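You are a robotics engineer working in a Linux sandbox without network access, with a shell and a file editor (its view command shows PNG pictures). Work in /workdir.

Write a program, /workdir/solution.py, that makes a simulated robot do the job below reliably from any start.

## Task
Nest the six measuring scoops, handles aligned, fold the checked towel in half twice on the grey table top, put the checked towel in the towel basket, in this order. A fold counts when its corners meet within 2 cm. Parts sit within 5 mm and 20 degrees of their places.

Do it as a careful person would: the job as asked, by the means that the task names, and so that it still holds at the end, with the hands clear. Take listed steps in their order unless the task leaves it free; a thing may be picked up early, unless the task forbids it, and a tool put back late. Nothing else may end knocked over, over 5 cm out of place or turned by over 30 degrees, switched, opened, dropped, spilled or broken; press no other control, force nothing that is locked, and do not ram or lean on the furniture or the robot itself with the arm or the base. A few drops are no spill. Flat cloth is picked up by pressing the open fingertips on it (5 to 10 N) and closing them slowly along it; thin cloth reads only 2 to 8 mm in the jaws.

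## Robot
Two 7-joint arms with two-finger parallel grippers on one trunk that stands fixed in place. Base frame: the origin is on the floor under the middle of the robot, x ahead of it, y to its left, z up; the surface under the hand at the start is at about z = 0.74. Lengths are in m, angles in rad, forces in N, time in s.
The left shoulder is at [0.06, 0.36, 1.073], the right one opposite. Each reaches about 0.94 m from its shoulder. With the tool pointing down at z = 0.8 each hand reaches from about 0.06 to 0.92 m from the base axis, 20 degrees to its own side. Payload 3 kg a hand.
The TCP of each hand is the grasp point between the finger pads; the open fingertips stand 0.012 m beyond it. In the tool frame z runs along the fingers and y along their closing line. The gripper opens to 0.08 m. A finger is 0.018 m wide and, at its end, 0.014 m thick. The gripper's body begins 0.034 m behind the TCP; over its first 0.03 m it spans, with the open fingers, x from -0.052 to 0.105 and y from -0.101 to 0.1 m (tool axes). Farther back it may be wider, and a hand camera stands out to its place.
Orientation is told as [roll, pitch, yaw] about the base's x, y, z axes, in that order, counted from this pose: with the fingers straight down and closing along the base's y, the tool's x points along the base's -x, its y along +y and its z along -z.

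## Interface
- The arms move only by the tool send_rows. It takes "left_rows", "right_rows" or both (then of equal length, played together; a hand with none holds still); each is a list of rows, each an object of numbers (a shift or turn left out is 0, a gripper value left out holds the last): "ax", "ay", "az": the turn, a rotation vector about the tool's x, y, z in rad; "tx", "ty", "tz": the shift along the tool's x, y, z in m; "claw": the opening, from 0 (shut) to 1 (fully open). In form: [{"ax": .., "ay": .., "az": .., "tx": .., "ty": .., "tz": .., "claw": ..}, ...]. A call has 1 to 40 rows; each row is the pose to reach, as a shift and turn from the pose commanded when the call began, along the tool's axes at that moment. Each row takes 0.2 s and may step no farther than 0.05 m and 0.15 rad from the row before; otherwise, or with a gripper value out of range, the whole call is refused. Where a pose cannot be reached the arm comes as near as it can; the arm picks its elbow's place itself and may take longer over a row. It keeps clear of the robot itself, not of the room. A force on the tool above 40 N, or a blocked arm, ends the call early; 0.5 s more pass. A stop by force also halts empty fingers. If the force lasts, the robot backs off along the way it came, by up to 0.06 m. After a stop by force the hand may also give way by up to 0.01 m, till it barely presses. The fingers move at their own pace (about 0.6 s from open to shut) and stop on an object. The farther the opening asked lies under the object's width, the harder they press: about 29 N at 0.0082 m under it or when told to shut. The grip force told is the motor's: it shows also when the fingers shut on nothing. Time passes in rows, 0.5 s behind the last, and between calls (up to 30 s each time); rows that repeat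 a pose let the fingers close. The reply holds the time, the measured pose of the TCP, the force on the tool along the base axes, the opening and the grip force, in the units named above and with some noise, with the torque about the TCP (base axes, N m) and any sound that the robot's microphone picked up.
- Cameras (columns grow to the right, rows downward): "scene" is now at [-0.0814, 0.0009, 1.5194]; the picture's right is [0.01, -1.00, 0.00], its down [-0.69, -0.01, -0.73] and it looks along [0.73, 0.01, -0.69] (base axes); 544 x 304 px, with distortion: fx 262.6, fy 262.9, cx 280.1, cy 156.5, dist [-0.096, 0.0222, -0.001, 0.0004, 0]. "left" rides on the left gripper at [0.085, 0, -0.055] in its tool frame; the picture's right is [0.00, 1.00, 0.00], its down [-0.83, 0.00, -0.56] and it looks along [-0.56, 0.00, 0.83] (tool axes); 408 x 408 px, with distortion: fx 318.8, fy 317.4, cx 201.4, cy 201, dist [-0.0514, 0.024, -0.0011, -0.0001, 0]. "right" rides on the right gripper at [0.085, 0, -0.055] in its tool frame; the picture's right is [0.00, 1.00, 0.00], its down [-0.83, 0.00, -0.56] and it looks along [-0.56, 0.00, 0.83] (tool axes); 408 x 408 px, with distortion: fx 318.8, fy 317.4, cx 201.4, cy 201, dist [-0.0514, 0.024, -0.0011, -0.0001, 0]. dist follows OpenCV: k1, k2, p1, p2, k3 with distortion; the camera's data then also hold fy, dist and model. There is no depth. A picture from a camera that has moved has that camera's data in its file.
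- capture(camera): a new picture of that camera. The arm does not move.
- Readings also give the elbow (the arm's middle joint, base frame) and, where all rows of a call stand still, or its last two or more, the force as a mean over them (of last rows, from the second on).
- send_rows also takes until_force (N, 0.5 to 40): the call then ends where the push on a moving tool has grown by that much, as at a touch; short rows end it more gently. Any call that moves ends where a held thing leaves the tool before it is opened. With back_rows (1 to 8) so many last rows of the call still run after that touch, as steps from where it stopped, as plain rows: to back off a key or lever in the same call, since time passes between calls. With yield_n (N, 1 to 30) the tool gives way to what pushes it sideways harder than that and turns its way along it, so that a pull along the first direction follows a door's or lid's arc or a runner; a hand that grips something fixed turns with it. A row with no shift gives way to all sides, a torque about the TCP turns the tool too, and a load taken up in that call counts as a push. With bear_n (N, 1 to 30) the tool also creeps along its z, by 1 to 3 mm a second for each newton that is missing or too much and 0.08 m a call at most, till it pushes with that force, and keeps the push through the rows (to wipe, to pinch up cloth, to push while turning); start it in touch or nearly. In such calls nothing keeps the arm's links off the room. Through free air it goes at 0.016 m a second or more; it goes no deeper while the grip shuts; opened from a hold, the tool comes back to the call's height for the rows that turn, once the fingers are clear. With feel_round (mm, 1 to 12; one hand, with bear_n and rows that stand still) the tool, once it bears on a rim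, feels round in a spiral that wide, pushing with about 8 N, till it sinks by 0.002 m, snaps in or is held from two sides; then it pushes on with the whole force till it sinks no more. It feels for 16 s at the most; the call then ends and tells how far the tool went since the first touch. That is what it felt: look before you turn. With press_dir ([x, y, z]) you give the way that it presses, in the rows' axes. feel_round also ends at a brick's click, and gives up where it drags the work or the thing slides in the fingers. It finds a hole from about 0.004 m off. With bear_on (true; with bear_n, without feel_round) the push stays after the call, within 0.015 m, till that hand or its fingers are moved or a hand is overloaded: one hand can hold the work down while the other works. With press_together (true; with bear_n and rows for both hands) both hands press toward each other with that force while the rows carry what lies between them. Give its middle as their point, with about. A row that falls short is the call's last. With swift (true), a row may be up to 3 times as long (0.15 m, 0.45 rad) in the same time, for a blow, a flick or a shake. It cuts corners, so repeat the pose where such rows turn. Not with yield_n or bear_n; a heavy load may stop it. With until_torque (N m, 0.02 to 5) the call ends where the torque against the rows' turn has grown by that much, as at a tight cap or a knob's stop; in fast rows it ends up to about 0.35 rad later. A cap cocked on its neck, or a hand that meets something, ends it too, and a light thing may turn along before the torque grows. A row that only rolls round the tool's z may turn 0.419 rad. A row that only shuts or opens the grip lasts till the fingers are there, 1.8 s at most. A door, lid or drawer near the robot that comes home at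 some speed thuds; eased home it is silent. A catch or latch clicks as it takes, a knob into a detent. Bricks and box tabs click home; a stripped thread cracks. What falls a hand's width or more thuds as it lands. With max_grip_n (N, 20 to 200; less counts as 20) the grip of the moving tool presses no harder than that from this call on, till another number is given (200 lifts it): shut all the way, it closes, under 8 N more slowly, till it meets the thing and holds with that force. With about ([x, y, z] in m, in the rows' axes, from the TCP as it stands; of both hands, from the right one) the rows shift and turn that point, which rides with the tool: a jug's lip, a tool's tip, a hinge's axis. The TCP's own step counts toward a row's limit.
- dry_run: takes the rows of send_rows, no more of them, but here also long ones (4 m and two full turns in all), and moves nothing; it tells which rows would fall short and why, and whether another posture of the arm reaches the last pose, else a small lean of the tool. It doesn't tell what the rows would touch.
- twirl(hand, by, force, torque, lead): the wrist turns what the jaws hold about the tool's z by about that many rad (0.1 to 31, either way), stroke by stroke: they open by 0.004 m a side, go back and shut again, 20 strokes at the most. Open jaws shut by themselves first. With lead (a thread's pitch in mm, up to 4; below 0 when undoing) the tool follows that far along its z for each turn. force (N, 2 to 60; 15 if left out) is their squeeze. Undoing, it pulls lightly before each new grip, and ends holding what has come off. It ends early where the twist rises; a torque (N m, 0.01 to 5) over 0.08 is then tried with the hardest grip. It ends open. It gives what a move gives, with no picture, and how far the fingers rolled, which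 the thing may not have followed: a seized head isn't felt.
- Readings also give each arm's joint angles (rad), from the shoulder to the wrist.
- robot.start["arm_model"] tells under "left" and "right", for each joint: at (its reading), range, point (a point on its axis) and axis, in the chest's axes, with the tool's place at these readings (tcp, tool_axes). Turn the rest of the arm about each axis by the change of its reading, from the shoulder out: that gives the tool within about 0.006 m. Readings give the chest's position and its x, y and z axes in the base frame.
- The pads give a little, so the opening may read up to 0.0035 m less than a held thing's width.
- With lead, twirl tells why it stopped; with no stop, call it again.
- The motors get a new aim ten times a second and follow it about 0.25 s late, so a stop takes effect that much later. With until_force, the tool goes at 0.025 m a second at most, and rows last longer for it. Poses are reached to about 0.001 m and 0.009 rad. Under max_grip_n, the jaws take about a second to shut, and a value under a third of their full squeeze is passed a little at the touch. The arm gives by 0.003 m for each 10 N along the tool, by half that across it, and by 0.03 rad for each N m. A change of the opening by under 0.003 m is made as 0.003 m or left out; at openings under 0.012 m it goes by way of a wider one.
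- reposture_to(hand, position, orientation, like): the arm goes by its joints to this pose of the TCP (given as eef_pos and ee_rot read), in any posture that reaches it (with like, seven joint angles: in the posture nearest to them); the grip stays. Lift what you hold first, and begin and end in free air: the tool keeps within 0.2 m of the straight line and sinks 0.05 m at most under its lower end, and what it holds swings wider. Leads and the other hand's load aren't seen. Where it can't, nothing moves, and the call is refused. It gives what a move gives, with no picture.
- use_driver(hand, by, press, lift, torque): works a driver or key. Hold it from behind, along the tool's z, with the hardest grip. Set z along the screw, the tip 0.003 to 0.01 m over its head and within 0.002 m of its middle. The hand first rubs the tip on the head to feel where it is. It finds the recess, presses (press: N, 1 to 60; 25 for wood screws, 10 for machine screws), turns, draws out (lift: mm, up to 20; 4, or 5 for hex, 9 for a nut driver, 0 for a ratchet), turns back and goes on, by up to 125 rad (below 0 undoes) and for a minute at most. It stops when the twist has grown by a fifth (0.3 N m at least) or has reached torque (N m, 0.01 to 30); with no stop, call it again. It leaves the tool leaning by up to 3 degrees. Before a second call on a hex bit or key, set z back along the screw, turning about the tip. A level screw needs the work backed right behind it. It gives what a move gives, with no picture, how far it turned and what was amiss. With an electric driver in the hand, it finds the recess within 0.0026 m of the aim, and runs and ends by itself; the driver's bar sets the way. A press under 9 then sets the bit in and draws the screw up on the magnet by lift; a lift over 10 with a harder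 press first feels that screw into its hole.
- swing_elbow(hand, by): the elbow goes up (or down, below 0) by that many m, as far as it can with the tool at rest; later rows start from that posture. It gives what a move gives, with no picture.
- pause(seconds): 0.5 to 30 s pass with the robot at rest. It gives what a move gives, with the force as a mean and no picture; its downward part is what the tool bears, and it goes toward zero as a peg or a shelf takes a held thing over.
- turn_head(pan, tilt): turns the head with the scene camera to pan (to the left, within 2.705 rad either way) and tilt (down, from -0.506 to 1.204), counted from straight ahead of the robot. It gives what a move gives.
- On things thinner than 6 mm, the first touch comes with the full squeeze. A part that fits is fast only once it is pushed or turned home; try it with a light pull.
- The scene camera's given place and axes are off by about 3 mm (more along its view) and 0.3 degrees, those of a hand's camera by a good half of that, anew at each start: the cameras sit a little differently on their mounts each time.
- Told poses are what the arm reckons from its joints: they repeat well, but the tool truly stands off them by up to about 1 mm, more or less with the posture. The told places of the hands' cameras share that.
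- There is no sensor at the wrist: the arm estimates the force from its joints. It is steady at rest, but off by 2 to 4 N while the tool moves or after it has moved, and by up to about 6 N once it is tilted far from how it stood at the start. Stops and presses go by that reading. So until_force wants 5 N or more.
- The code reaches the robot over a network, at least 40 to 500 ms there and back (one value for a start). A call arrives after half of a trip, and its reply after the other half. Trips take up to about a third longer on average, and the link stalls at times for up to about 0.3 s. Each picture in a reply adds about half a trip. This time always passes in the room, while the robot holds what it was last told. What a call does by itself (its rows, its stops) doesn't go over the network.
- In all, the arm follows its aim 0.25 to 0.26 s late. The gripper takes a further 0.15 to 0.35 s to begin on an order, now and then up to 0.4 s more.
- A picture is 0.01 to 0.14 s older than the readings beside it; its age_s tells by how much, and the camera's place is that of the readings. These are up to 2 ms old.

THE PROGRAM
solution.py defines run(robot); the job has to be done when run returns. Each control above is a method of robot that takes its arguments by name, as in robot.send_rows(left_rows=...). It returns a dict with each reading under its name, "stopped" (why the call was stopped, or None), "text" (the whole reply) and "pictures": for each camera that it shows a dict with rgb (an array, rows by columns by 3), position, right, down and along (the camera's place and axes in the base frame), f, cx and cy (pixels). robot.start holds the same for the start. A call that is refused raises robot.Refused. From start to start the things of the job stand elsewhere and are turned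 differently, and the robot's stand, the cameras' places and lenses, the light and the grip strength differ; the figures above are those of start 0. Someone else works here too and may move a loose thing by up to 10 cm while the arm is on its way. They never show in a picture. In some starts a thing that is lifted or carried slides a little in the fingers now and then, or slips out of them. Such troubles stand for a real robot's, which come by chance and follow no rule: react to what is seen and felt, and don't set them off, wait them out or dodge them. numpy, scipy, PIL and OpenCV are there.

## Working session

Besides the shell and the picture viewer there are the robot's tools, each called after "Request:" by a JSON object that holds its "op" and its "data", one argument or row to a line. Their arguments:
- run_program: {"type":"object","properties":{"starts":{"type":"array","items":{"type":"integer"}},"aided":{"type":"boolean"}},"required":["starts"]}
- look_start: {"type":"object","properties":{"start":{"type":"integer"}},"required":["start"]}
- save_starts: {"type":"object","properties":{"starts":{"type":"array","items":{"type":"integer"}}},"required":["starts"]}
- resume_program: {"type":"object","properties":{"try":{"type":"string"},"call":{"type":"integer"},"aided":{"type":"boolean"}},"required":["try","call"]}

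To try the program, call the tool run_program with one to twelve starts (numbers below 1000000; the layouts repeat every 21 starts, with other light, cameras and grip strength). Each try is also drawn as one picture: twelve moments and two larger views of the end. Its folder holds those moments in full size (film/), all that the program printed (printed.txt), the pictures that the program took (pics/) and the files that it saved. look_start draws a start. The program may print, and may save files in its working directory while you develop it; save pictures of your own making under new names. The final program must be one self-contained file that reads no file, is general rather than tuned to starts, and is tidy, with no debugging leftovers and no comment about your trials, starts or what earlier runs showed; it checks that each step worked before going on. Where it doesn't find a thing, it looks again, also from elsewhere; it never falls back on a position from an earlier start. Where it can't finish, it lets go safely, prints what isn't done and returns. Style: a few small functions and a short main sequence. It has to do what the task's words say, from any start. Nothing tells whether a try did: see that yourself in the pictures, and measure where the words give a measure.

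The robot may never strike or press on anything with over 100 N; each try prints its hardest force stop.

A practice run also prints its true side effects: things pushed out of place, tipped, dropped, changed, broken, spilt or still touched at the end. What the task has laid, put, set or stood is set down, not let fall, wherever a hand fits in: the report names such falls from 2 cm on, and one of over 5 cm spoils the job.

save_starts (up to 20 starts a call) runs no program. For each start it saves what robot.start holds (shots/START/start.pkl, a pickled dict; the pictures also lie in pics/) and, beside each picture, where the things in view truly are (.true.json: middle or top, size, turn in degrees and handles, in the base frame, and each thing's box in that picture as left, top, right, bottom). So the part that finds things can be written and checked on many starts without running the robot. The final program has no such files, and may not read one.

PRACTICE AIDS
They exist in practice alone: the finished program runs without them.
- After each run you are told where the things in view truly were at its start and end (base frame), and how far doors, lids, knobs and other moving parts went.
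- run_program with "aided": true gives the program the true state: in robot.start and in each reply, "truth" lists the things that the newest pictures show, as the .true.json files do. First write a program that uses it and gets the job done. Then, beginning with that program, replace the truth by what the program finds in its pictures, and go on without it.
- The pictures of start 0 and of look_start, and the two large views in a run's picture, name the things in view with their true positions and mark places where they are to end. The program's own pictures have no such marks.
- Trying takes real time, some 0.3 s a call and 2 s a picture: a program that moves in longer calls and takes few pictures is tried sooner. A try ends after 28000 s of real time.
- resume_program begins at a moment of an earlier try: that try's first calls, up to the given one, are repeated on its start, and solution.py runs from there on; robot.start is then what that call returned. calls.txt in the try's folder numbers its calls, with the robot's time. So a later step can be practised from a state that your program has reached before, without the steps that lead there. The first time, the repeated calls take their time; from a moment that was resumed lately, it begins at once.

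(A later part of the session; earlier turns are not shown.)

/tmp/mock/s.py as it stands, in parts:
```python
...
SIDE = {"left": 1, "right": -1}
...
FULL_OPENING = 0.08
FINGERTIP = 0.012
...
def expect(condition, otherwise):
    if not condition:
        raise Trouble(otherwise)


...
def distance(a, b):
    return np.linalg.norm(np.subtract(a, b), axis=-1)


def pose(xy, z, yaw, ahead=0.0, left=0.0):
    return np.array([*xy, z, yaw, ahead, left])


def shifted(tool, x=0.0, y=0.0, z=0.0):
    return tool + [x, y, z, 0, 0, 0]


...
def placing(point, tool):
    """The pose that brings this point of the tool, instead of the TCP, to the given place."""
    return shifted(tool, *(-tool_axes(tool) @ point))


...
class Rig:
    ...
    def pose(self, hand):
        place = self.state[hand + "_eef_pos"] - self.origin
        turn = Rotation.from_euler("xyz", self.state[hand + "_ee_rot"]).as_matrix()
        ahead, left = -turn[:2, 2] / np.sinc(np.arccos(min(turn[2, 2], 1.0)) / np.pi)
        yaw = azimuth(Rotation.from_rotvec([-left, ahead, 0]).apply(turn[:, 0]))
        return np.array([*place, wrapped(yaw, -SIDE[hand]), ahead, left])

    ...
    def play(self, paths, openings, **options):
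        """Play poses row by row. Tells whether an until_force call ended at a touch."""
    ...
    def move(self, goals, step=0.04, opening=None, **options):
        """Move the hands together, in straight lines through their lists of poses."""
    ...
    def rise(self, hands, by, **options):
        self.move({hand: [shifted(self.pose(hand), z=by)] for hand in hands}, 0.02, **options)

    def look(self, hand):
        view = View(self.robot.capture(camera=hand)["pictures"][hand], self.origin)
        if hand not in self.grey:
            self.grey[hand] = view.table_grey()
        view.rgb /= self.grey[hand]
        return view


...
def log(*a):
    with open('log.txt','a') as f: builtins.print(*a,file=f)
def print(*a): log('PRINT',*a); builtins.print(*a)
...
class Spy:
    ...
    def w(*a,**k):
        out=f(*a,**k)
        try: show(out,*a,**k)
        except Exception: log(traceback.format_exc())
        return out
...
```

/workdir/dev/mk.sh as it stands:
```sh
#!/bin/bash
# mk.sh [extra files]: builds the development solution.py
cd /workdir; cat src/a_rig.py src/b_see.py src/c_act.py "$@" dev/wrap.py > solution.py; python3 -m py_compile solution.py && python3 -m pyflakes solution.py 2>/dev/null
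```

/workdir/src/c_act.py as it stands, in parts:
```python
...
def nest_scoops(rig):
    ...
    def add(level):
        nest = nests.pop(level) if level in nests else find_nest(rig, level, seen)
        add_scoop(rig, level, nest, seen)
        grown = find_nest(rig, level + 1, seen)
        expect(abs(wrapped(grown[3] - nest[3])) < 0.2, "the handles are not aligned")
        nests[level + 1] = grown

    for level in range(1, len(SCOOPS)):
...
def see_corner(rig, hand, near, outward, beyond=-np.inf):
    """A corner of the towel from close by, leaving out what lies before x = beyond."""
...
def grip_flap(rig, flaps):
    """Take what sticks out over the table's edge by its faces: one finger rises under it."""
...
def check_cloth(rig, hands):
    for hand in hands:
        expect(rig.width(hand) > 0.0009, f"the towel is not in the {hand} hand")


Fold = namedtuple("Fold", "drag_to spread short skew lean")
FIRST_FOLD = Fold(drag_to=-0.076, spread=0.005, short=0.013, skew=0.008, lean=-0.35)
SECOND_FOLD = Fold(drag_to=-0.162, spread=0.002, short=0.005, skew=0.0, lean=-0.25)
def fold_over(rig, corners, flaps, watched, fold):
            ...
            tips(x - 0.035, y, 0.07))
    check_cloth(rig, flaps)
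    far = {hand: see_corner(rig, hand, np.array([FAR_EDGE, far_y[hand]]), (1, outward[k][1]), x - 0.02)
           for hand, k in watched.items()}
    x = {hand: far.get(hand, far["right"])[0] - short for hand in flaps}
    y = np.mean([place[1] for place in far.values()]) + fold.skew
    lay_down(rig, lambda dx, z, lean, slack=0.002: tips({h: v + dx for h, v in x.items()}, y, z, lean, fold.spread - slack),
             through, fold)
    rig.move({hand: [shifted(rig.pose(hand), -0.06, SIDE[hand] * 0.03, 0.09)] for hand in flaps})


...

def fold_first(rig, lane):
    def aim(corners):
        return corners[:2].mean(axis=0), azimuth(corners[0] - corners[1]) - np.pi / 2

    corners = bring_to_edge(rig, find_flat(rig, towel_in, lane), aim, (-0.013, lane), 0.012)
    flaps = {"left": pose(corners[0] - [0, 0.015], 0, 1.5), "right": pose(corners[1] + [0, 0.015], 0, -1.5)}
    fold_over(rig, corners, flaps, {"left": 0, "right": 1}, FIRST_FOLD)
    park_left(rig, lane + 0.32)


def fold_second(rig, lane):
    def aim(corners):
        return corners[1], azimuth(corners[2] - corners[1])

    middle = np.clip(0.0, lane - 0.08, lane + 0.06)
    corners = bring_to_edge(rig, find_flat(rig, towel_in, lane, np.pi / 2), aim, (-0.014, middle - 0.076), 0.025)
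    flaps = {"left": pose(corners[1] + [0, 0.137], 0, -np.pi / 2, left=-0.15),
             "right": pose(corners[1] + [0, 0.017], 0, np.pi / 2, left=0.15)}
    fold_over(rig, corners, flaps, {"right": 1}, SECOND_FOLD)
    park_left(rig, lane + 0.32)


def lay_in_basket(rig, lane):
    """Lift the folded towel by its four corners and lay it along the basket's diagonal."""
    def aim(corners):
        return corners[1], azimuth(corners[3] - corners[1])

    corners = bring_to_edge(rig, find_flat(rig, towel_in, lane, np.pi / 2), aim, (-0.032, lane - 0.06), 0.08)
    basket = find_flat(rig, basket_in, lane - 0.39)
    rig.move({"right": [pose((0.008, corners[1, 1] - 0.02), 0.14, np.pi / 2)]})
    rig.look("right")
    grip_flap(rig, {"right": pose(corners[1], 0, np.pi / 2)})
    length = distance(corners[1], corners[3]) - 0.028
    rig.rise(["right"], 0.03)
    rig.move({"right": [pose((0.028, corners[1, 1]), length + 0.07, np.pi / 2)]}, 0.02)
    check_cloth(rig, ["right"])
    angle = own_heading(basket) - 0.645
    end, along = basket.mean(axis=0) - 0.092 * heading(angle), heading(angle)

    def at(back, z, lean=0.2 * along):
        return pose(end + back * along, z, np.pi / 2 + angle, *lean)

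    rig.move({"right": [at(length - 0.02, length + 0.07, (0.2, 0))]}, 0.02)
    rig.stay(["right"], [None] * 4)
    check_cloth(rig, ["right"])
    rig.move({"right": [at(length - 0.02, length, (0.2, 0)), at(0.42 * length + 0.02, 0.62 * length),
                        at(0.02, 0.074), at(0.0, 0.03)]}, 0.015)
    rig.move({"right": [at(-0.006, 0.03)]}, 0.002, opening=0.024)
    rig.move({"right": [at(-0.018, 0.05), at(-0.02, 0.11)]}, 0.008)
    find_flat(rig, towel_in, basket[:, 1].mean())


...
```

View /workdir/dev/m.png

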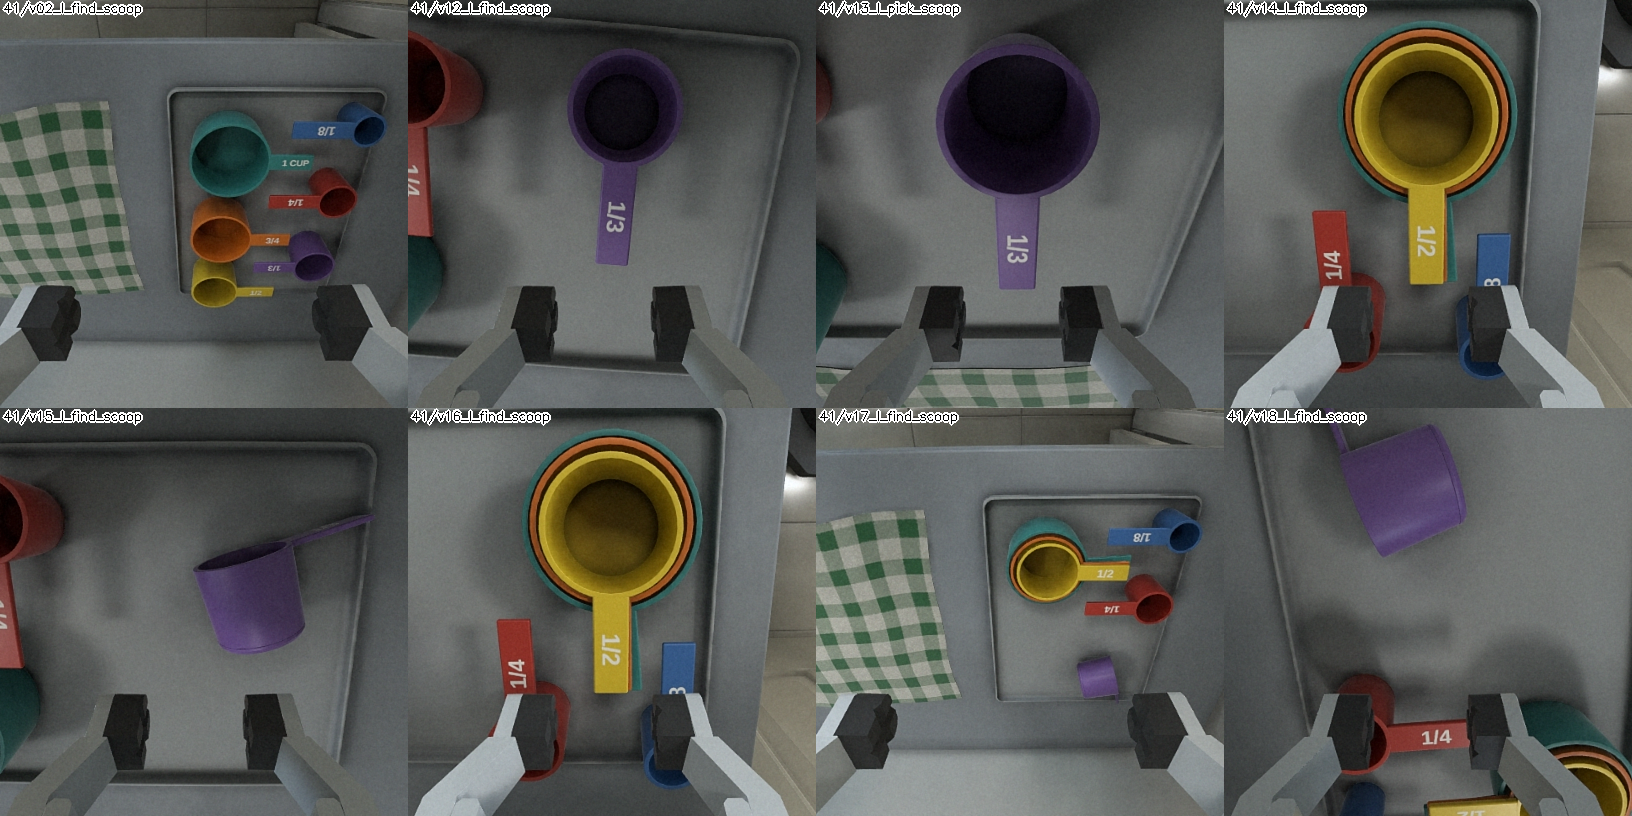

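```bash
cd /workdir; python3 - <<'E'
s=open('src/c_act.py').read()
old=s[s.index('Fold = namedtuple("Fold"'):s.index("def fold_first")]
new='''def draw_in(rig, corners, flaps, watched, to):
    """Take the towel by its near edge and draw that to x = to. Gives how far it lay to the left."""
    rig.move({hand: [pose((0.008, flap[1]), 0.13, flap[3], 0.0, flap[5])] for hand, flap in flaps.items()},
             opening=FULL_OPENING)
    off = np.mean([see_corner(rig, hand, corners[k], (-1, SIDE[hand])) - corners[k]
                   for hand, k in watched.items()], axis=0)
    expect(np.linalg.norm(off) < 0.015, "the towel has been moved")
    grip_flap(rig, {hand: shifted(flap, y=off[1]) for hand, flap in flaps.items()})
    rig.rise(flaps, 0.025)
    carry(rig, flaps, 0.02, (to, off[1], 0.058))
    return off[1]


def fingertips(flaps, x, aside, z, lean=0.0):
    """The poses that hold the flaps taut, with the fingertips at x (one for both, or each its own)."""
    return {hand: placing([0, 0, FINGERTIP], pose((own_x, flap[1] + aside + SIDE[hand] * 0.0015),
                                                  z, flap[3], lean, flap[5]))
            for (hand, flap), own_x in zip(flaps.items(), np.broadcast_to(x, 2))}


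def carry(rig, flaps, step, *stops):
    rig.move({hand: [fingertips(flaps, *stop)[hand] for stop in stops] for hand in flaps}, step)
    check_cloth(rig, flaps)


def fold_over(rig, corners, flaps, watched, draw_to, skew):
    """Lay the near edge on the far one. watched names the near corner that a hand's camera follows."""
    aside = draw_in(rig, corners, flaps, watched, draw_to)
    near_y = corners[list(watched.values()), 1].mean()
    far = {hand: np.array([FAR_EDGE, corners[3 - k, 1] + aside]) for hand, k in watched.items()}
    radius = distance(corners[1], corners[2]) / 2 - FLAP_FALL
    x, aside = FAR_EDGE - FLAP_FALL, np.mean([y for _, y in far.values()]) - near_y + skew
    carry(rig, flaps, 0.015, (x - 1.1 * radius, aside, 0.75 * radius),
          (x - 0.55 * radius, aside, 0.68 * radius), (x - 0.035, aside, 0.07))
    far = {hand: see_corner(rig, hand, place, (1, SIDE[hand]), x - 0.02) for hand, place in far.items()}
    x = np.array([x for x, _ in far.values()]) - FLAP_FALL
    aside = np.mean([y for _, y in far.values()]) - near_y + skew
    carry(rig, flaps, 0.008, (x - 0.03, aside, 0.032, LAY_LEAN), (x, aside, 0.024, LAY_LEAN))
    openings = np.arange(0.012, 0.061, 0.006)
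    rig.play({hand: [fingertips(flaps, x + opening / 2, aside, 0.024, LAY_LEAN)[hand] for opening in openings]
              for hand in flaps}, openings)
    rig.rise(flaps, 0.05)
    rig.move({hand: [pose((0.12, rig.pose(hand)[1] + SIDE[hand] * 0.03), 0.17, flap[3])]
              for hand, flap in flaps.items()})


FAR_EDGE = 0.197
FLAP_FALL = 0.032
LAY_LEAN = -0.35


'''
s=s.replace(old,new)
s=s.replace('{"left": 0, "right": 1}, FIRST_FOLD)','{"left": 0, "right": 1}, -0.076, 0.004)').replace('{"right": 1}, SECOND_FOLD)','{"right": 1}, -0.162, 0.0)')
s=s.replace('''    rig.move({hand: [pose((0.12, rig.pose(hand)[1] + SIDE[hand] * 0.03), 0.17, flap[3])]
              for hand, flap in flaps.items()})''','''    rig.move({hand: [shifted(rig.pose(hand), -0.06, SIDE[hand] * 0.03, 0.09)] for hand in flaps})''')
s=s.replace('''        nests[level + 1] = grown
''','''        nests[level + 1] = np.array([*grown[:3], nest[3]])
''')
s=s.replace('''    rig.move({"right": [pose((0.008, corners[1, 1] - 0.02), 0.14, np.pi / 2)]})
    rig.look("right")
''','''    rig.move({"right": [pose((0.008, corners[1, 1] - 0.02), 0.14, np.pi / 2)]})
''')
open('src/c_act.py','w').write(s)
E
dev/mk.sh; python3 dev/mock.py; tail -3 /tmp/mock/log.txt
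```

```text
ok 128 calls 326.00000000000006 s
  widths [0.002]
  flat 37 t=326 towel_in [[-32, -8], [62, -135], [232, -8], [138, 119]] [212, 158, 212, 158] 
DONE lay_in_basket call 165 t=326  w 0.06000000000000001 0.08
```

Request:
{"op": "run_program", "data": {
  "starts": [44,45,46,47,48,49,50,51,52,53,54,55],
  "aided": true
}}

```text
start 44: the program ran to its end; ended at 373 s after 170 calls; force stops 0; side effects: panel door leaf is still touched; picture: runs/029_start44/film.png
truly, at the start (base frame, m): orange measuring scoop middle [0.735, 0.231, 0.769], turned 90.0 degrees; yellow measuring scoop middle [0.835, 0.226, 0.769], turned 90.0 degrees; purple measuring scoop middle [0.785, 0.308, 0.769], turned -90.0 degrees; red measuring scoop middle [0.677, 0.312, 0.769], turned -90.0 degrees; blue measuring scoop middle [0.589, 0.323, 0.768], turned -90.0 degrees; checked towel middle [0.782, -0.121, 0.741], its own corners [[0.616, 0.095, 0.741], [0.626, -0.328, 0.741], [0.942, -0.331, 0.741], [0.932, 0.092, 0.742]], 100% lying open; grey table top top [0.78, -0.11, 0.74], turned -90.0 degrees; towel basket top [0.723, -0.49, 0.744], turned -90.0 degrees; teal measuring scoop middle [0.625, 0.235, 0.769], turned 90.0 degrees; draining tray middle [0.723, 0.265, 0.747], turned -90.0 degrees; door lever middle [0.389, 0.572, 1.021], turned to -0.0 degrees (shut 0.0, open 40.0)
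truly, at the end (base frame, m): orange measuring scoop middle [0.624, 0.241, 0.773], turned 92.0 degrees; yellow measuring scoop middle [0.621, 0.242, 0.777], turned 94.0 degrees; purple measuring scoop middle [0.617, 0.243, 0.781], turned 97.0 degrees; red measuring scoop middle [0.614, 0.246, 0.784], turned 98.0 degrees; blue measuring scoop middle [0.618, 0.249, 0.788], turned 93.0 degrees; checked towel middle [0.585, -0.011, 0.745], its own corners [[0.498, -0.118, 0.743], [0.506, -0.095, 0.744], [0.501, -0.095, 0.746], [0.506, -0.116, 0.741]], 26% lying open; grey table top top [0.78, -0.11, 0.74], turned -90.0 degrees; towel basket top [0.723, -0.49, 0.744], turned -90.0 degrees; teal measuring scoop middle [0.623, 0.237, 0.769], turned 94.0 degrees; draining tray middle [0.723, 0.265, 0.747], turned -90.0 degrees; door lever middle [0.389, 0.572, 1.021], turned to -0.0 degrees (shut 0.0, open 40.0)
truly, parts that move: door lever turns from 0 (shut) to 40 (open) degrees: -0 at the start, -0 to -0 on the way, -0 at the end; door turns from 0 (shut) to 100 (open) degrees: 0 at the start, 0 to 0 on the way, 0 at the end
setback: stopped in row 4 (left hand): the held thing left the tool; the commanded pose is now the measured one
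setback: stopped in row 18 (left hand): the arm was blocked (forearm on something outside); the commanded pose is now the measured one
setback: stopped in row 1 (left hand): the arm was blocked (forearm on something outside); the commanded pose is now the measured one
not done: stopped in row 1 (left hand): the arm was blocked (forearm on something outside); the commanded pose is now the measured one

start 45: the program ran to its end; ended at 354 s after 167 calls; force stops 0; side effects: none; picture: runs/029_start45/film.png
truly, at the start (base frame, m): orange measuring scoop middle [0.735, 0.281, 0.769], turned 90.0 degrees; yellow measuring scoop middle [0.835, 0.277, 0.769], turned 90.0 degrees; purple measuring scoop middle [0.785, 0.358, 0.769], turned -90.0 degrees; red measuring scoop middle [0.677, 0.362, 0.769], turned -90.0 degrees; blue measuring scoop middle [0.589, 0.373, 0.768], turned -90.0 degrees; checked towel middle [0.726, -0.04, 0.741], its own corners [[0.548, 0.167, 0.741], [0.581, -0.255, 0.741], [0.897, -0.241, 0.741], [0.864, 0.181, 0.742]], 100% lying open; grey table top top [0.78, -0.06, 0.74], turned -90.0 degrees; towel basket top [0.723, -0.44, 0.744], turned -90.0 degrees; door lever middle [0.389, 0.622, 1.021], turned to -0.0 degrees (shut 0.0, open 40.0); teal measuring scoop middle [0.625, 0.286, 0.769], turned 90.0 degrees; towel basket middle [0.723, -0.44, 0.76], turned -90.0 degrees; draining tray middle [0.723, 0.315, 0.747], turned -90.0 degrees
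truly, at the end (base frame, m): orange measuring scoop middle [0.628, 0.288, 0.773], turned 86.0 degrees; yellow measuring scoop middle [0.625, 0.287, 0.777], turned 90.0 degrees; purple measuring scoop middle [0.621, 0.289, 0.781], turned 93.0 degrees; red measuring scoop middle [0.623, 0.291, 0.784], turned 93.0 degrees; blue measuring scoop middle [0.626, 0.29, 0.788], turned 90.0 degrees; checked towel middle [0.716, -0.433, 0.749], its own corners [[0.608, -0.357, 0.745], [0.619, -0.364, 0.755], [0.622, -0.359, 0.756], [0.618, -0.37, 0.745]], 27% lying open; grey table top top [0.78, -0.06, 0.74], turned -90.0 degrees; towel basket top [0.723, -0.44, 0.744], turned -90.0 degrees; teal measuring scoop middle [0.625, 0.285, 0.769], turned 90.0 degrees; door lever middle [0.389, 0.622, 1.021], turned to -0.0 degrees (shut 0.0, open 40.0); draining tray middle [0.723, 0.315, 0.747], turned -90.0 degrees; towel basket middle [0.723, -0.44, 0.76], turned -90.0 degrees
truly, parts that move: door lever turns from 0 (shut) to 40 (open) degrees: -0 at the start, -0 to -0 on the way, -0 at the end

start 46: the program ran to its end; ended at 369 s after 169 calls; force stops 0; side effects: none; picture: runs/029_start46/film.png
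truly, at the start (base frame, m): orange measuring scoop middle [0.735, 0.231, 0.769], turned 90.0 degrees; yellow measuring scoop middle [0.835, 0.226, 0.769], turned 90.0 degrees; purple measuring scoop middle [0.785, 0.308, 0.769], turned -90.0 degrees; red measuring scoop middle [0.677, 0.312, 0.769], turned -90.0 degrees; blue measuring scoop middle [0.589, 0.323, 0.768], turned -90.0 degrees; checked towel middle [0.704, -0.132, 0.741], its own corners [[0.529, 0.077, 0.741], [0.556, -0.345, 0.741], [0.872, -0.335, 0.741], [0.845, 0.087, 0.742]], 100% lying open; grey table top top [0.78, -0.11, 0.74], turned -90.0 degrees; towel basket top [0.723, -0.49, 0.744], turned -90.0 degrees; teal measuring scoop middle [0.625, 0.235, 0.769], turned 90.0 degrees; door lever middle [0.389, 0.572, 1.021], turned to -0.0 degrees (shut 0.0, open 40.0); towel basket middle [0.723, -0.49, 0.76], turned -90.0 degrees; draining tray middle [0.723, 0.265, 0.747], turned -90.0 degrees
truly, at the end (base frame, m): orange measuring scoop middle [0.627, 0.238, 0.773], turned 88.0 degrees; yellow measuring scoop middle [0.622, 0.238, 0.777], turned 94.0 degrees; purple measuring scoop middle [0.624, 0.242, 0.781], turned 92.0 degrees; red measuring scoop middle [0.63, 0.243, 0.784], turned 85.0 degrees; blue measuring scoop middle [0.628, 0.244, 0.788], turned 87.0 degrees; checked towel middle [0.737, -0.494, 0.755], its own corners [[0.613, -0.416, 0.748], [0.633, -0.411, 0.752], [0.637, -0.408, 0.761], [0.766, -0.492, 0.746]], 26% lying open; grey table top top [0.78, -0.11, 0.74], turned -90.0 degrees; towel basket top [0.723, -0.49, 0.744], turned -90.0 degrees; teal measuring scoop middle [0.628, 0.235, 0.769], turned 88.0 degrees; door lever middle [0.389, 0.572, 1.021],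 turned to -0.0 degrees (shut 0.0, open 40.0); draining tray middle [0.723, 0.265, 0.747], turned -90.0 degrees; towel basket middle [0.723, -0.49, 0.76], turned -90.0 degrees
truly, parts that move: door lever turns from 0 (shut) to 40 (open) degrees: -0 at the start, -0 to -0 on the way, -0 at the end; door turns from 0 (shut) to 100 (open) degrees: 0 at the start, 0 to 0 on the way, 0 at the end

start 47: the program ran to its end; ended at 361 s after 186 calls; force stops 0; side effects: none; picture: runs/029_start47/film.png
truly, at the start (base frame, m): orange measuring scoop middle [0.735, 0.281, 0.769], turned 90.0 degrees; yellow measuring scoop middle [0.835, 0.276, 0.769], turned 90.0 degrees; purple measuring scoop middle [0.785, 0.358, 0.769], turned -90.0 degrees; red measuring scoop middle [0.677, 0.362, 0.769], turned -90.0 degrees; blue measuring scoop middle [0.589, 0.373, 0.768], turned -90.0 degrees; checked towel middle [0.777, -0.064, 0.741], its own corners [[0.618, 0.157, 0.741], [0.614, -0.266, 0.741], [0.93, -0.279, 0.741], [0.933, 0.145, 0.742]], 100% lying open; grey table top top [0.78, -0.06, 0.74], turned -90.0 degrees; towel basket top [0.723, -0.44, 0.744], turned -90.0 degrees; teal measuring scoop middle [0.625, 0.285, 0.769], turned 90.0 degrees; draining tray middle [0.723, 0.315, 0.747], turned -90.0 degrees; door lever middle [0.389, 0.622, 1.021], turned to -0.0 degrees (shut 0.0, open 40.0)
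truly, at the end (base frame, m): orange measuring scoop middle [0.626, 0.286, 0.773], turned 90.0 degrees; yellow measuring scoop middle [0.626, 0.289, 0.777], turned 90.0 degrees; purple measuring scoop middle [0.624, 0.291, 0.781], turned 89.0 degrees; red measuring scoop middle [0.62, 0.294, 0.784], turned 94.0 degrees; blue measuring scoop middle [0.623, 0.296, 0.788], turned 89.0 degrees; checked towel middle [0.739, -0.452, 0.755], its own corners [[0.622, -0.372, 0.756], [0.637, -0.361, 0.749], [0.636, -0.357, 0.752], [0.704, -0.489, 0.746]], 27% lying open; grey table top top [0.78, -0.06, 0.74], turned -90.0 degrees; towel basket top [0.723, -0.44, 0.744], turned -90.0 degrees; teal measuring scoop middle [0.625, 0.285, 0.769], turned 90.0 degrees; door lever middle [0.389, 0.622, 1.021], turned to -0.0 degrees (shut 0.0, open 40.0); draining tray middle [0.723, 0.315, 0.747], turned -90.0 degrees; towel basket middle [0.723, -0.44, 0.76], turned -90.0 degrees
truly, parts that move: door lever turns from 0 (shut) to 40 (open) degrees: -0 at the start, -0 to -0 on the way, -0 at the end
setback: the scoop has been moved
setback: stopped in row 4 (left hand): the held thing left the tool; the commanded pose is now the measured one

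start 48: the program ran to its end; ended at 142 s after 97 calls; force stops 0; side effects: none; picture: runs/029_start48/film.png
truly, at the start (base frame, m): orange measuring scoop middle [0.735, 0.331, 0.769], turned 90.0 degrees; yellow measuring scoop middle [0.835, 0.327, 0.769], turned 90.0 degrees; purple measuring scoop middle [0.785, 0.408, 0.769], turned -90.0 degrees; red measuring scoop middle [0.677, 0.412, 0.769], turned -90.0 degrees; blue measuring scoop middle [0.589, 0.423, 0.768], turned -90.0 degrees; checked towel middle [0.699, -0.012, 0.741], its own corners [[0.515, 0.189, 0.741], [0.561, -0.232, 0.741], [0.877, -0.207, 0.741], [0.83, 0.214, 0.742]], 100% lying open; grey table top top [0.78, -0.01, 0.74], turned -90.0 degrees; towel basket top [0.723, -0.39, 0.744], turned -90.0 degrees; door lever middle [0.389, 0.672, 1.021], turned to -0.0 degrees (shut 0.0, open 40.0); teal measuring scoop middle [0.625, 0.336, 0.769], turned 90.0 degrees; draining tray middle [0.723, 0.365, 0.747], turned -90.0 degrees; door middle [0.1, 0.672, 0.999], turned to 0.0 degrees (shut 0.0, open 100.0)
truly, at the end (base frame, m): orange measuring scoop middle [0.623, 0.34, 0.773], turned 94.0 degrees; yellow measuring scoop middle [0.623, 0.342, 0.777], turned 95.0 degrees; purple measuring scoop middle [0.62, 0.345, 0.781], turned 95.0 degrees; red measuring scoop middle [0.618, 0.348, 0.784], turned 94.0 degrees; blue measuring scoop middle [0.625, 0.351, 0.788], turned 82.0 degrees; checked towel middle [0.699, -0.012, 0.741], its own corners [[0.515, 0.189, 0.741], [0.561, -0.232, 0.741], [0.877, -0.207, 0.741], [0.83, 0.214, 0.742]], 100% lying open; grey table top top [0.78, -0.01, 0.74], turned -90.0 degrees; towel basket top [0.723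, -0.39, 0.744], turned -90.0 degrees; door lever middle [0.389, 0.672, 1.021], turned to -0.0 degrees (shut 0.0, open 40.0); teal measuring scoop middle [0.627, 0.336, 0.769], turned 89.0 degrees; draining tray middle [0.723, 0.365, 0.747], turned -90.0 degrees
truly, parts that move: door lever turns from 0 (shut) to 40 (open) degrees: -0 at the start, -0 to -0 on the way, -0 at the end; door turns from 0 (shut) to 100 (open) degrees: 0 at the start, 0 to 0 on the way, 0 at the end
setback: a scoop does not sit in the nest
setback: the red scoop is not in sight
setback: the red scoop is not in sight
setback: the red scoop is not in sight
not done: the red scoop is not in sight

start 49: the program ran to its end; ended at 79 s after 62 calls; force stops 0; side effects: none; picture: runs/029_start49/film.png
truly, at the start (base frame, m): orange measuring scoop middle [0.735, 0.381, 0.769], turned 90.0 degrees; yellow measuring scoop middle [0.835, 0.376, 0.769], turned 90.0 degrees; purple measuring scoop middle [0.785, 0.458, 0.769], turned -90.0 degrees; red measuring scoop middle [0.677, 0.462, 0.769], turned -90.0 degrees; blue measuring scoop middle [0.589, 0.473, 0.768], turned -90.0 degrees; checked towel middle [0.706, 0.058, 0.741], its own corners [[0.524, 0.261, 0.741], [0.566, -0.16, 0.741], [0.881, -0.139, 0.741], [0.84, 0.282, 0.742]], 100% lying open; grey table top top [0.781, 0.04, 0.74], turned -90.0 degrees; towel basket top [0.723, -0.34, 0.744], turned -90.0 degrees; door lever middle [0.389, 0.722, 1.021], turned to -0.0 degrees (shut 0.0, open 40.0); teal measuring scoop middle [0.625, 0.385, 0.769], turned 90.0 degrees; draining tray middle [0.723, 0.415, 0.747], turned -90.0 degrees
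truly, at the end (base frame, m): orange measuring scoop middle [0.559, 0.382, 0.773], turned 96.0 degrees; yellow measuring scoop middle [0.641, 0.455, 0.771], turned 79.0 degrees; purple measuring scoop middle [0.718, 0.469, 0.769], turned -148.0 degrees; red measuring scoop middle [0.615, 0.467, 0.769], turned -141.0 degrees; blue measuring scoop middle [0.541, 0.459, 0.758], turned -111.0 degrees; checked towel middle [0.706, 0.058, 0.741], its own corners [[0.524, 0.261, 0.741], [0.566, -0.16, 0.741], [0.881, -0.139, 0.741], [0.838, 0.278, 0.749]], 100% lying open; grey table top top [0.781, 0.04, 0.74], turned -90.0 degrees; towel basket top [0.723, -0.34, 0.744], turned -90.0 degrees; draining tray middle [0.683, 0.406, 0.747], turned -92.0 degrees; teal measuring scoop middle [0.558, 0.38, 0.769], turned 96.0 degrees
truly, parts that move: door lever turns from 0 (shut) to 40 (open) degrees: -0 at the start, -0 to -0 on the way, -0 at the end
setback: the scoop has slipped
setback: the fingers met something
setback: the fingers met something
setback: the fingers met something
not done: the fingers met something

start 50: the program ran to its end; ended at 393 s after 175 calls; force stops 0; side effects: none; picture: runs/029_start50/film.png
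truly, at the start (base frame, m): orange measuring scoop middle [0.735, 0.381, 0.769], turned 90.0 degrees; yellow measuring scoop middle [0.835, 0.376, 0.769], turned 90.0 degrees; purple measuring scoop middle [0.785, 0.458, 0.769], turned -90.0 degrees; red measuring scoop middle [0.677, 0.462, 0.769], turned -90.0 degrees; blue measuring scoop middle [0.589, 0.473, 0.768], turned -90.0 degrees; checked towel middle [0.767, 0.025, 0.741], its own corners [[0.6, 0.241, 0.741], [0.611, -0.182, 0.741], [0.927, -0.185, 0.741], [0.917, 0.239, 0.742]], 100% lying open; grey table top top [0.781, 0.04, 0.74], turned -90.0 degrees; towel basket top [0.723, -0.34, 0.744], turned -90.0 degrees; teal measuring scoop middle [0.625, 0.385, 0.769], turned 90.0 degrees; door lever middle [0.389, 0.722, 1.021], turned to -0.0 degrees (shut 0.0, open 40.0); draining tray middle [0.723, 0.415, 0.747], turned -90.0 degrees; towel basket middle [0.723, -0.34, 0.76], turned -90.0 degrees
truly, at the end (base frame, m): orange measuring scoop middle [0.624, 0.388, 0.773], turned 91.0 degrees; yellow measuring scoop middle [0.627, 0.39, 0.777], turned 89.0 degrees; purple measuring scoop middle [0.632, 0.392, 0.781], turned 85.0 degrees; blue measuring scoop middle [0.632, 0.398, 0.788], turned 89.0 degrees; checked towel middle [0.717, -0.327, 0.749], its own corners [[0.611, -0.258, 0.761], [0.62, -0.274, 0.761], [0.618, -0.263, 0.764], [0.632, -0.262, 0.75]], 26% lying open; grey table top top [0.781, 0.04, 0.74], turned -90.0 degrees; towel basket top [0.723, -0.34, 0.744], turned -90.0 degrees; teal measuring scoop middle [0.625, 0.385, 0.769], turned 90.0 degrees; door lever middle [0.389, 0.722, 1.021], turned to -0.0 degrees (shut 0.0, open 40.0); draining tray middle [0.723,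 0.415, 0.747], turned -90.0 degrees; towel basket middle [0.723, -0.34, 0.76], turned -90.0 degrees
truly, parts that move: door lever turns from 0 (shut) to 40 (open) degrees: -0 at the start, -0 to -0 on the way, -0 at the end

start 51: the program ran to its end; ended at 381 s after 169 calls; force stops 0; side effects: none; picture: runs/029_start51/film.png
truly, at the start (base frame, m): orange measuring scoop middle [0.735, 0.331, 0.769], turned 90.0 degrees; yellow measuring scoop middle [0.835, 0.327, 0.769], turned 90.0 degrees; purple measuring scoop middle [0.785, 0.408, 0.769], turned -90.0 degrees; red measuring scoop middle [0.677, 0.412, 0.769], turned -90.0 degrees; blue measuring scoop middle [0.589, 0.423, 0.768], turned -90.0 degrees; checked towel middle [0.691, 0.009, 0.741], its own corners [[0.515, 0.217, 0.741], [0.544, -0.205, 0.741], [0.861, -0.193, 0.741], [0.831, 0.229, 0.742]], 100% lying open; grey table top top [0.78, -0.01, 0.74], turned -90.0 degrees; towel basket top [0.723, -0.39, 0.744], turned -90.0 degrees; teal measuring scoop middle [0.625, 0.336, 0.769], turned 90.0 degrees; door lever middle [0.389, 0.672, 1.021], turned to -0.0 degrees (shut 0.0, open 40.0); draining tray middle [0.723, 0.365, 0.747], turned -90.0 degrees; towel basket middle [0.723, -0.39, 0.76], turned -90.0 degrees
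truly, at the end (base frame, m): orange measuring scoop middle [0.625, 0.339, 0.773], turned 91.0 degrees; yellow measuring scoop middle [0.624, 0.342, 0.777], turned 91.0 degrees; purple measuring scoop middle [0.624, 0.344, 0.781], turned 93.0 degrees; red measuring scoop middle [0.625, 0.345, 0.784], turned 90.0 degrees; blue measuring scoop middle [0.626, 0.347, 0.788], turned 89.0 degrees; checked towel middle [0.72, -0.383, 0.749], its own corners [[0.619, -0.313, 0.775], [0.639, -0.31, 0.762], [0.633, -0.312, 0.765], [0.627, -0.323, 0.75]], 27% lying open; grey table top top [0.78, -0.01, 0.74], turned -90.0 degrees; towel basket top [0.723, -0.39, 0.744], turned -90.0 degrees; teal measuring scoop middle [0.628, 0.336, 0.769], turned 87.0 degrees; door lever middle [0.389, 0.672, 1.021], turned to -0.0 degrees (shut 0.0, open 40.0); draining tray middle [0.723, 0.365, 0.747], turned -90.0 degrees; towel basket middle [0.723, -0.39, 0.76], turned -90.0 degrees
truly, parts that move: door lever turns from 0 (shut) to 40 (open) degrees: -0 at the start, -0 to -0 on the way, -0 at the end

start 52: the program ran to its end; ended at 347 s after 178 calls; force stops 0; side effects: none; picture: runs/029_start52/film.png
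truly, at the start (base frame, m): orange measuring scoop middle [0.735, 0.231, 0.769], turned 90.0 degrees; yellow measuring scoop middle [0.835, 0.227, 0.769], turned 90.0 degrees; purple measuring scoop middle [0.785, 0.308, 0.769], turned -90.0 degrees; red measuring scoop middle [0.677, 0.312, 0.769], turned -90.0 degrees; blue measuring scoop middle [0.589, 0.323, 0.768], turned -90.0 degrees; checked towel middle [0.696, -0.115, 0.741], its own corners [[0.52, 0.094, 0.741], [0.549, -0.329, 0.741], [0.865, -0.317, 0.741], [0.836, 0.105, 0.742]], 100% lying open; grey table top top [0.78, -0.11, 0.74], turned -90.0 degrees; towel basket top [0.723, -0.49, 0.744], turned -90.0 degrees; teal measuring scoop middle [0.625, 0.236, 0.769], turned 90.0 degrees; draining tray middle [0.723, 0.265, 0.747], turned -90.0 degrees; door lever middle [0.389, 0.572, 1.021], turned to -0.0 degrees (shut 0.0, open 40.0)
truly, at the end (base frame, m): orange measuring scoop middle [0.623, 0.239, 0.773], turned 90.0 degrees; yellow measuring scoop middle [0.624, 0.24, 0.777], turned 91.0 degrees; purple measuring scoop middle [0.622, 0.244, 0.781], turned 92.0 degrees; red measuring scoop middle [0.625, 0.247, 0.784], turned 89.0 degrees; blue measuring scoop middle [0.626, 0.249, 0.788], turned 87.0 degrees; checked towel middle [0.715, -0.483, 0.75], its own corners [[0.614, -0.408, 0.763], [0.623, -0.413, 0.764], [0.622, -0.411, 0.766], [0.626, -0.426, 0.749]], 25% lying open; grey table top top [0.78, -0.11, 0.74], turned -90.0 degrees; towel basket top [0.723, -0.49, 0.744], turned -90.0 degrees; teal measuring scoop middle [0.626, 0.236, 0.769], turned 87.0 degrees; door lever middle [0.389, 0.572, 1.021], turned to -0.0 degrees (shut 0.0, open 40.0); draining tray middle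 [0.723, 0.265, 0.747], turned -90.0 degrees; towel basket middle [0.723, -0.49, 0.76], turned -90.0 degrees
truly, parts that move: door lever turns from 0 (shut) to 40 (open) degrees: -0 at the start, -0 to -0 on the way, -0 at the end; door turns from 0 (shut) to 100 (open) degrees: 0 at the start, 0 to 0 on the way, 0 at the end
setback: stopped in row 5 (left hand): the held thing left the tool; the commanded pose is now the measured one

start 53: the program ran to its end; ended at 347 s after 171 calls; force stops 0; side effects: none; picture: runs/029_start53/film.png
truly, at the start (base frame, m): orange measuring scoop middle [0.735, 0.231, 0.769], turned 90.0 degrees; yellow measuring scoop middle [0.835, 0.227, 0.769], turned 90.0 degrees; purple measuring scoop middle [0.785, 0.308, 0.769], turned -90.0 degrees; red measuring scoop middle [0.677, 0.312, 0.769], turned -90.0 degrees; blue measuring scoop middle [0.589, 0.323, 0.768], turned -90.0 degrees; checked towel middle [0.709, -0.113, 0.741], its own corners [[0.544, 0.104, 0.741], [0.551, -0.319, 0.741], [0.868, -0.324, 0.741], [0.86, 0.1, 0.742]], 100% lying open; grey table top top [0.78, -0.11, 0.74], turned -90.0 degrees; towel basket top [0.723, -0.49, 0.744], turned -90.0 degrees; teal measuring scoop middle [0.625, 0.236, 0.769], turned 90.0 degrees; door lever middle [0.389, 0.572, 1.021], turned to -0.0 degrees (shut 0.0, open 40.0); draining tray middle [0.723, 0.265, 0.747], turned -90.0 degrees
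truly, at the end (base frame, m): orange measuring scoop middle [0.629, 0.236, 0.773], turned 86.0 degrees; yellow measuring scoop middle [0.631, 0.239, 0.777], turned 85.0 degrees; purple measuring scoop middle [0.634, 0.24, 0.781], turned 84.0 degrees; red measuring scoop middle [0.631, 0.244, 0.784], turned 89.0 degrees; blue measuring scoop middle [0.629, 0.245, 0.788], turned 90.0 degrees; checked towel middle [0.714, -0.487, 0.748], its own corners [[0.609, -0.408, 0.745], [0.624, -0.405, 0.748], [0.627, -0.403, 0.749], [0.62, -0.426, 0.746]], 27% lying open; grey table top top [0.78, -0.11, 0.74], turned -90.0 degrees; towel basket top [0.723, -0.49, 0.744], turned -90.0 degrees; teal measuring scoop middle [0.624, 0.235, 0.769], turned 91.0 degrees; door lever middle [0.389, 0.572, 1.021], turned to -0.0 degrees (shut 0.0, open 40.0); draining tray middle [0.723, 0.265, 0.747], turned -90.0 degrees; towel basket middle [0.723, -0.49, 0.76], turned -90.0 degrees
truly, parts that move: door lever turns from 0 (shut) to 40 (open) degrees: -0 at the start, -0 to -0 on the way, -0 at the end; door turns from 0 (shut) to 100 (open) degrees: 0 at the start, 0 to 0 on the way, 0 at the end

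start 54: the program ran to its end; ended at 383 s after 169 calls; force stops 0; side effects: none; picture: runs/029_start54/film.png
truly, at the start (base frame, m): orange measuring scoop middle [0.735, 0.231, 0.769], turned 90.0 degrees; yellow measuring scoop middle [0.835, 0.226, 0.769], turned 90.0 degrees; purple measuring scoop middle [0.785, 0.308, 0.769], turned -90.0 degrees; red measuring scoop middle [0.677, 0.312, 0.769], turned -90.0 degrees; blue measuring scoop middle [0.589, 0.323, 0.768], turned -90.0 degrees; checked towel middle [0.718, -0.133, 0.741], its own corners [[0.541, 0.075, 0.741], [0.572, -0.348, 0.741], [0.888, -0.335, 0.741], [0.857, 0.087, 0.742]], 100% lying open; grey table top top [0.78, -0.11, 0.74], turned -90.0 degrees; towel basket top [0.723, -0.49, 0.744], turned -90.0 degrees; teal measuring scoop middle [0.625, 0.235, 0.769], turned 90.0 degrees; draining tray middle [0.723, 0.265, 0.747], turned -90.0 degrees; door lever middle [0.389, 0.572, 1.021], turned to -0.0 degrees (shut 0.0, open 40.0)
truly, at the end (base frame, m): orange measuring scoop middle [0.629, 0.232, 0.773], turned 76.0 degrees; yellow measuring scoop middle [0.629, 0.237, 0.777], turned 79.0 degrees; purple measuring scoop middle [0.63, 0.241, 0.781], turned 79.0 degrees; red measuring scoop middle [0.628, 0.244, 0.784], turned 86.0 degrees; blue measuring scoop middle [0.625, 0.247, 0.788], turned 90.0 degrees; checked towel middle [0.712, -0.483, 0.749], its own corners [[0.612, -0.405, 0.755], [0.621, -0.408, 0.763], [0.623, -0.407, 0.764], [0.625, -0.421, 0.749]], 27% lying open; grey table top top [0.78, -0.11, 0.74], turned -90.0 degrees; towel basket top [0.723, -0.49, 0.744], turned -90.0 degrees; teal measuring scoop middle [0.624,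 0.229, 0.769], turned 88.0 degrees; door lever middle [0.389, 0.572, 1.021], turned to -0.0 degrees (shut 0.0, open 40.0); draining tray middle [0.723, 0.265, 0.747], turned -90.0 degrees; towel basket middle [0.723, -0.49, 0.76], turned -90.0 degrees
truly, parts that move: door lever turns from 0 (shut) to 40 (open) degrees: -0 at the start, -0 to -0 on the way, -0 at the end; door turns from 0 (shut) to 100 (open) degrees: 0 at the start, 0 to 0 on the way, 0 at the end

start 55: the program ran to its end; ended at 335 s after 167 calls; force stops 0; side effects: none; picture: runs/029_start55/film.png
truly, at the start (base frame, m): orange measuring scoop middle [0.735, 0.281, 0.769], turned 90.0 degrees; yellow measuring scoop middle [0.835, 0.276, 0.769], turned 90.0 degrees; purple measuring scoop middle [0.785, 0.358, 0.769], turned -90.0 degrees; red measuring scoop middle [0.677, 0.362, 0.769], turned -90.0 degrees; blue measuring scoop middle [0.589, 0.373, 0.768], turned -90.0 degrees; checked towel middle [0.713, -0.083, 0.741], its own corners [[0.537, 0.125, 0.741], [0.566, -0.297, 0.741], [0.882, -0.286, 0.741], [0.853, 0.137, 0.742]], 100% lying open; grey table top top [0.78, -0.06, 0.74], turned -90.0 degrees; towel basket top [0.723, -0.44, 0.744], turned -90.0 degrees; door lever middle [0.389, 0.622, 1.021], turned to -0.0 degrees (shut 0.0, open 40.0); teal measuring scoop middle [0.625, 0.285, 0.769], turned 90.0 degrees; draining tray middle [0.723, 0.315, 0.747], turned -90.0 degrees; towel basket middle [0.723, -0.44, 0.76], turned -90.0 degrees
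truly, at the end (base frame, m): orange measuring scoop middle [0.623, 0.288, 0.773], turned 91.0 degrees; yellow measuring scoop middle [0.623, 0.292, 0.777], turned 90.0 degrees; purple measuring scoop middle [0.618, 0.295, 0.781], turned 94.0 degrees; red measuring scoop middle [0.615, 0.297, 0.784], turned 95.0 degrees; blue measuring scoop middle [0.62, 0.301, 0.788], turned 85.0 degrees; checked towel middle [0.714, -0.427, 0.749], its own corners [[0.607, -0.356, 0.756], [0.627, -0.356, 0.762], [0.625, -0.353, 0.764], [0.623, -0.372, 0.748]], 27% lying open; grey table top top [0.78, -0.06, 0.74], turned -90.0 degrees; towel basket top [0.723, -0.44, 0.744], turned -90.0 degrees; teal measuring scoop middle [0.627, 0.285, 0.769], turned 87.0 degrees; door lever middle [0.389, 0.622, 1.021], turned to -0.0 degrees (shut 0.0, open 40.0); draining tray middle [0.723, 0.315, 0.747], turned -90.0 degrees; towel basket middle [0.723, -0.44, 0.76], turned -90.0 degrees
truly, parts that move: door lever turns from 0 (shut) to 40 (open) degrees: -0 at the start, -0 to -0 on the way, -0 at the end
```

```bash
cd /workdir; cat > dev/tl.py <<'E'
"""tl.py run : towel errors by stage from the logs (corners relative to c2)"""
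import sys,re,glob,numpy as np
for d in sorted(glob.glob('/workdir/runs/%s_start*'%sys.argv[1]),key=lambda s:int(s.split('start')[1])):
    out=[];stage=None;last=None;w=[]
    try: L=open(d+'/log.txt').read().splitlines()
    except: continue
    def sp(c): return int(round(np.linalg.norm(c[:,None]-c[None],axis=-1).max()))
    for l in L:
        if l.startswith('DONE'): 
            n=l.split()[1]
            if n in('fold_first','fold_second'): stage=n
            if n=='grip_flap': w.append(l.split(' w ')[1])
            if n=='lay_in_basket' and last is not None: out.append('END %d %s'%(sp(last),(last-last[2])[[0,1,3]].tolist()))
        m=re.search(r'towel_in .* true (\[\[.*\]\])',l)
        if m:
            c=np.array(eval(m.group(1))); last=c
            if stage=='fold_first': out.append('F1 %s %s'%((c[0]-c[3])[:2].tolist(),(c[1]-c[2])[:2].tolist()))
            if stage=='fold_second': out.append('F2 %d %s'%(sp(c),(c-c[2])[[0,1,3],:2].tolist()))
            stage=None
    print(d.split('start')[1],' | '.join(out).replace(', ',','),'w',w[-1:] )
E
python3 dev/tl.py 029
```

```text
44 F1 [6,3] [-7,5] w ['0.0029 0.0029']
45 F1 [10,0] [-4,6] | F2 17 [[12,-4],[0,2],[11,12]] | END 18 [[-14,2,-11],[-3,-5,-1],[-4,-11,-11]] w ['0.0598 0.0068']
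46 F1 [20,-1] [-3,3] | F2 33 [[24,1],[3,1],[22,24]] | END 171 [[-24,-8,-13],[-4,-3,-9],[129,-84,-15]] w ['0.0595 0.0034']
47 F1 [20,1] [5,9] | F2 28 [[18,2],[0,-1],[14,23]] | END 149 [[-14,-15,4],[1,-4,-3],[68,-132,-6]] w ['0.0596 0.0033']
48  w []
49  w []
50 F1 [2,3] [-12,6] | F2 21 [[6,-7],[-2,12],[3,-5]] | END 24 [[-7,5,-3],[2,-11,-3],[14,1,-14]] w ['0.06 0.0046']
51 F1 [8,4] [2,14] | F2 27 [[20,-4],[-7,-3],[13,3]] | END 28 [[-14,-1,10],[6,2,-3],[-6,-11,-15]] w ['0.0597 0.0078']
52 F1 [12,2] [-5,6] | F2 12 [[8,-3],[-1,4],[6,9]] | END 26 [[-8,3,-3],[1,-2,-2],[4,-15,-17]] w ['0.0598 0.0073']
53 F1 [20,2] [1,6] | F2 24 [[17,-2],[2,-1],[14,19]] | END 24 [[-18,-5,-4],[-3,-2,-1],[-7,-23,-3]] w ['0.0597 0.0041']
54 F1 [12,4] [1,10] | F2 13 [[6,-5],[-1,-1],[2,7]] | END 21 [[-11,2,-9],[-2,-1,-1],[2,-14,-15]] w ['0.0601 0.005']
55 F1 [8,4] [0,11] | F2 20 [[18,0],[-2,1],[13,9]] | END 25 [[-18,-3,-8],[2,-3,-2],[-2,-19,-16]] w ['0.0602 0.0046']
```

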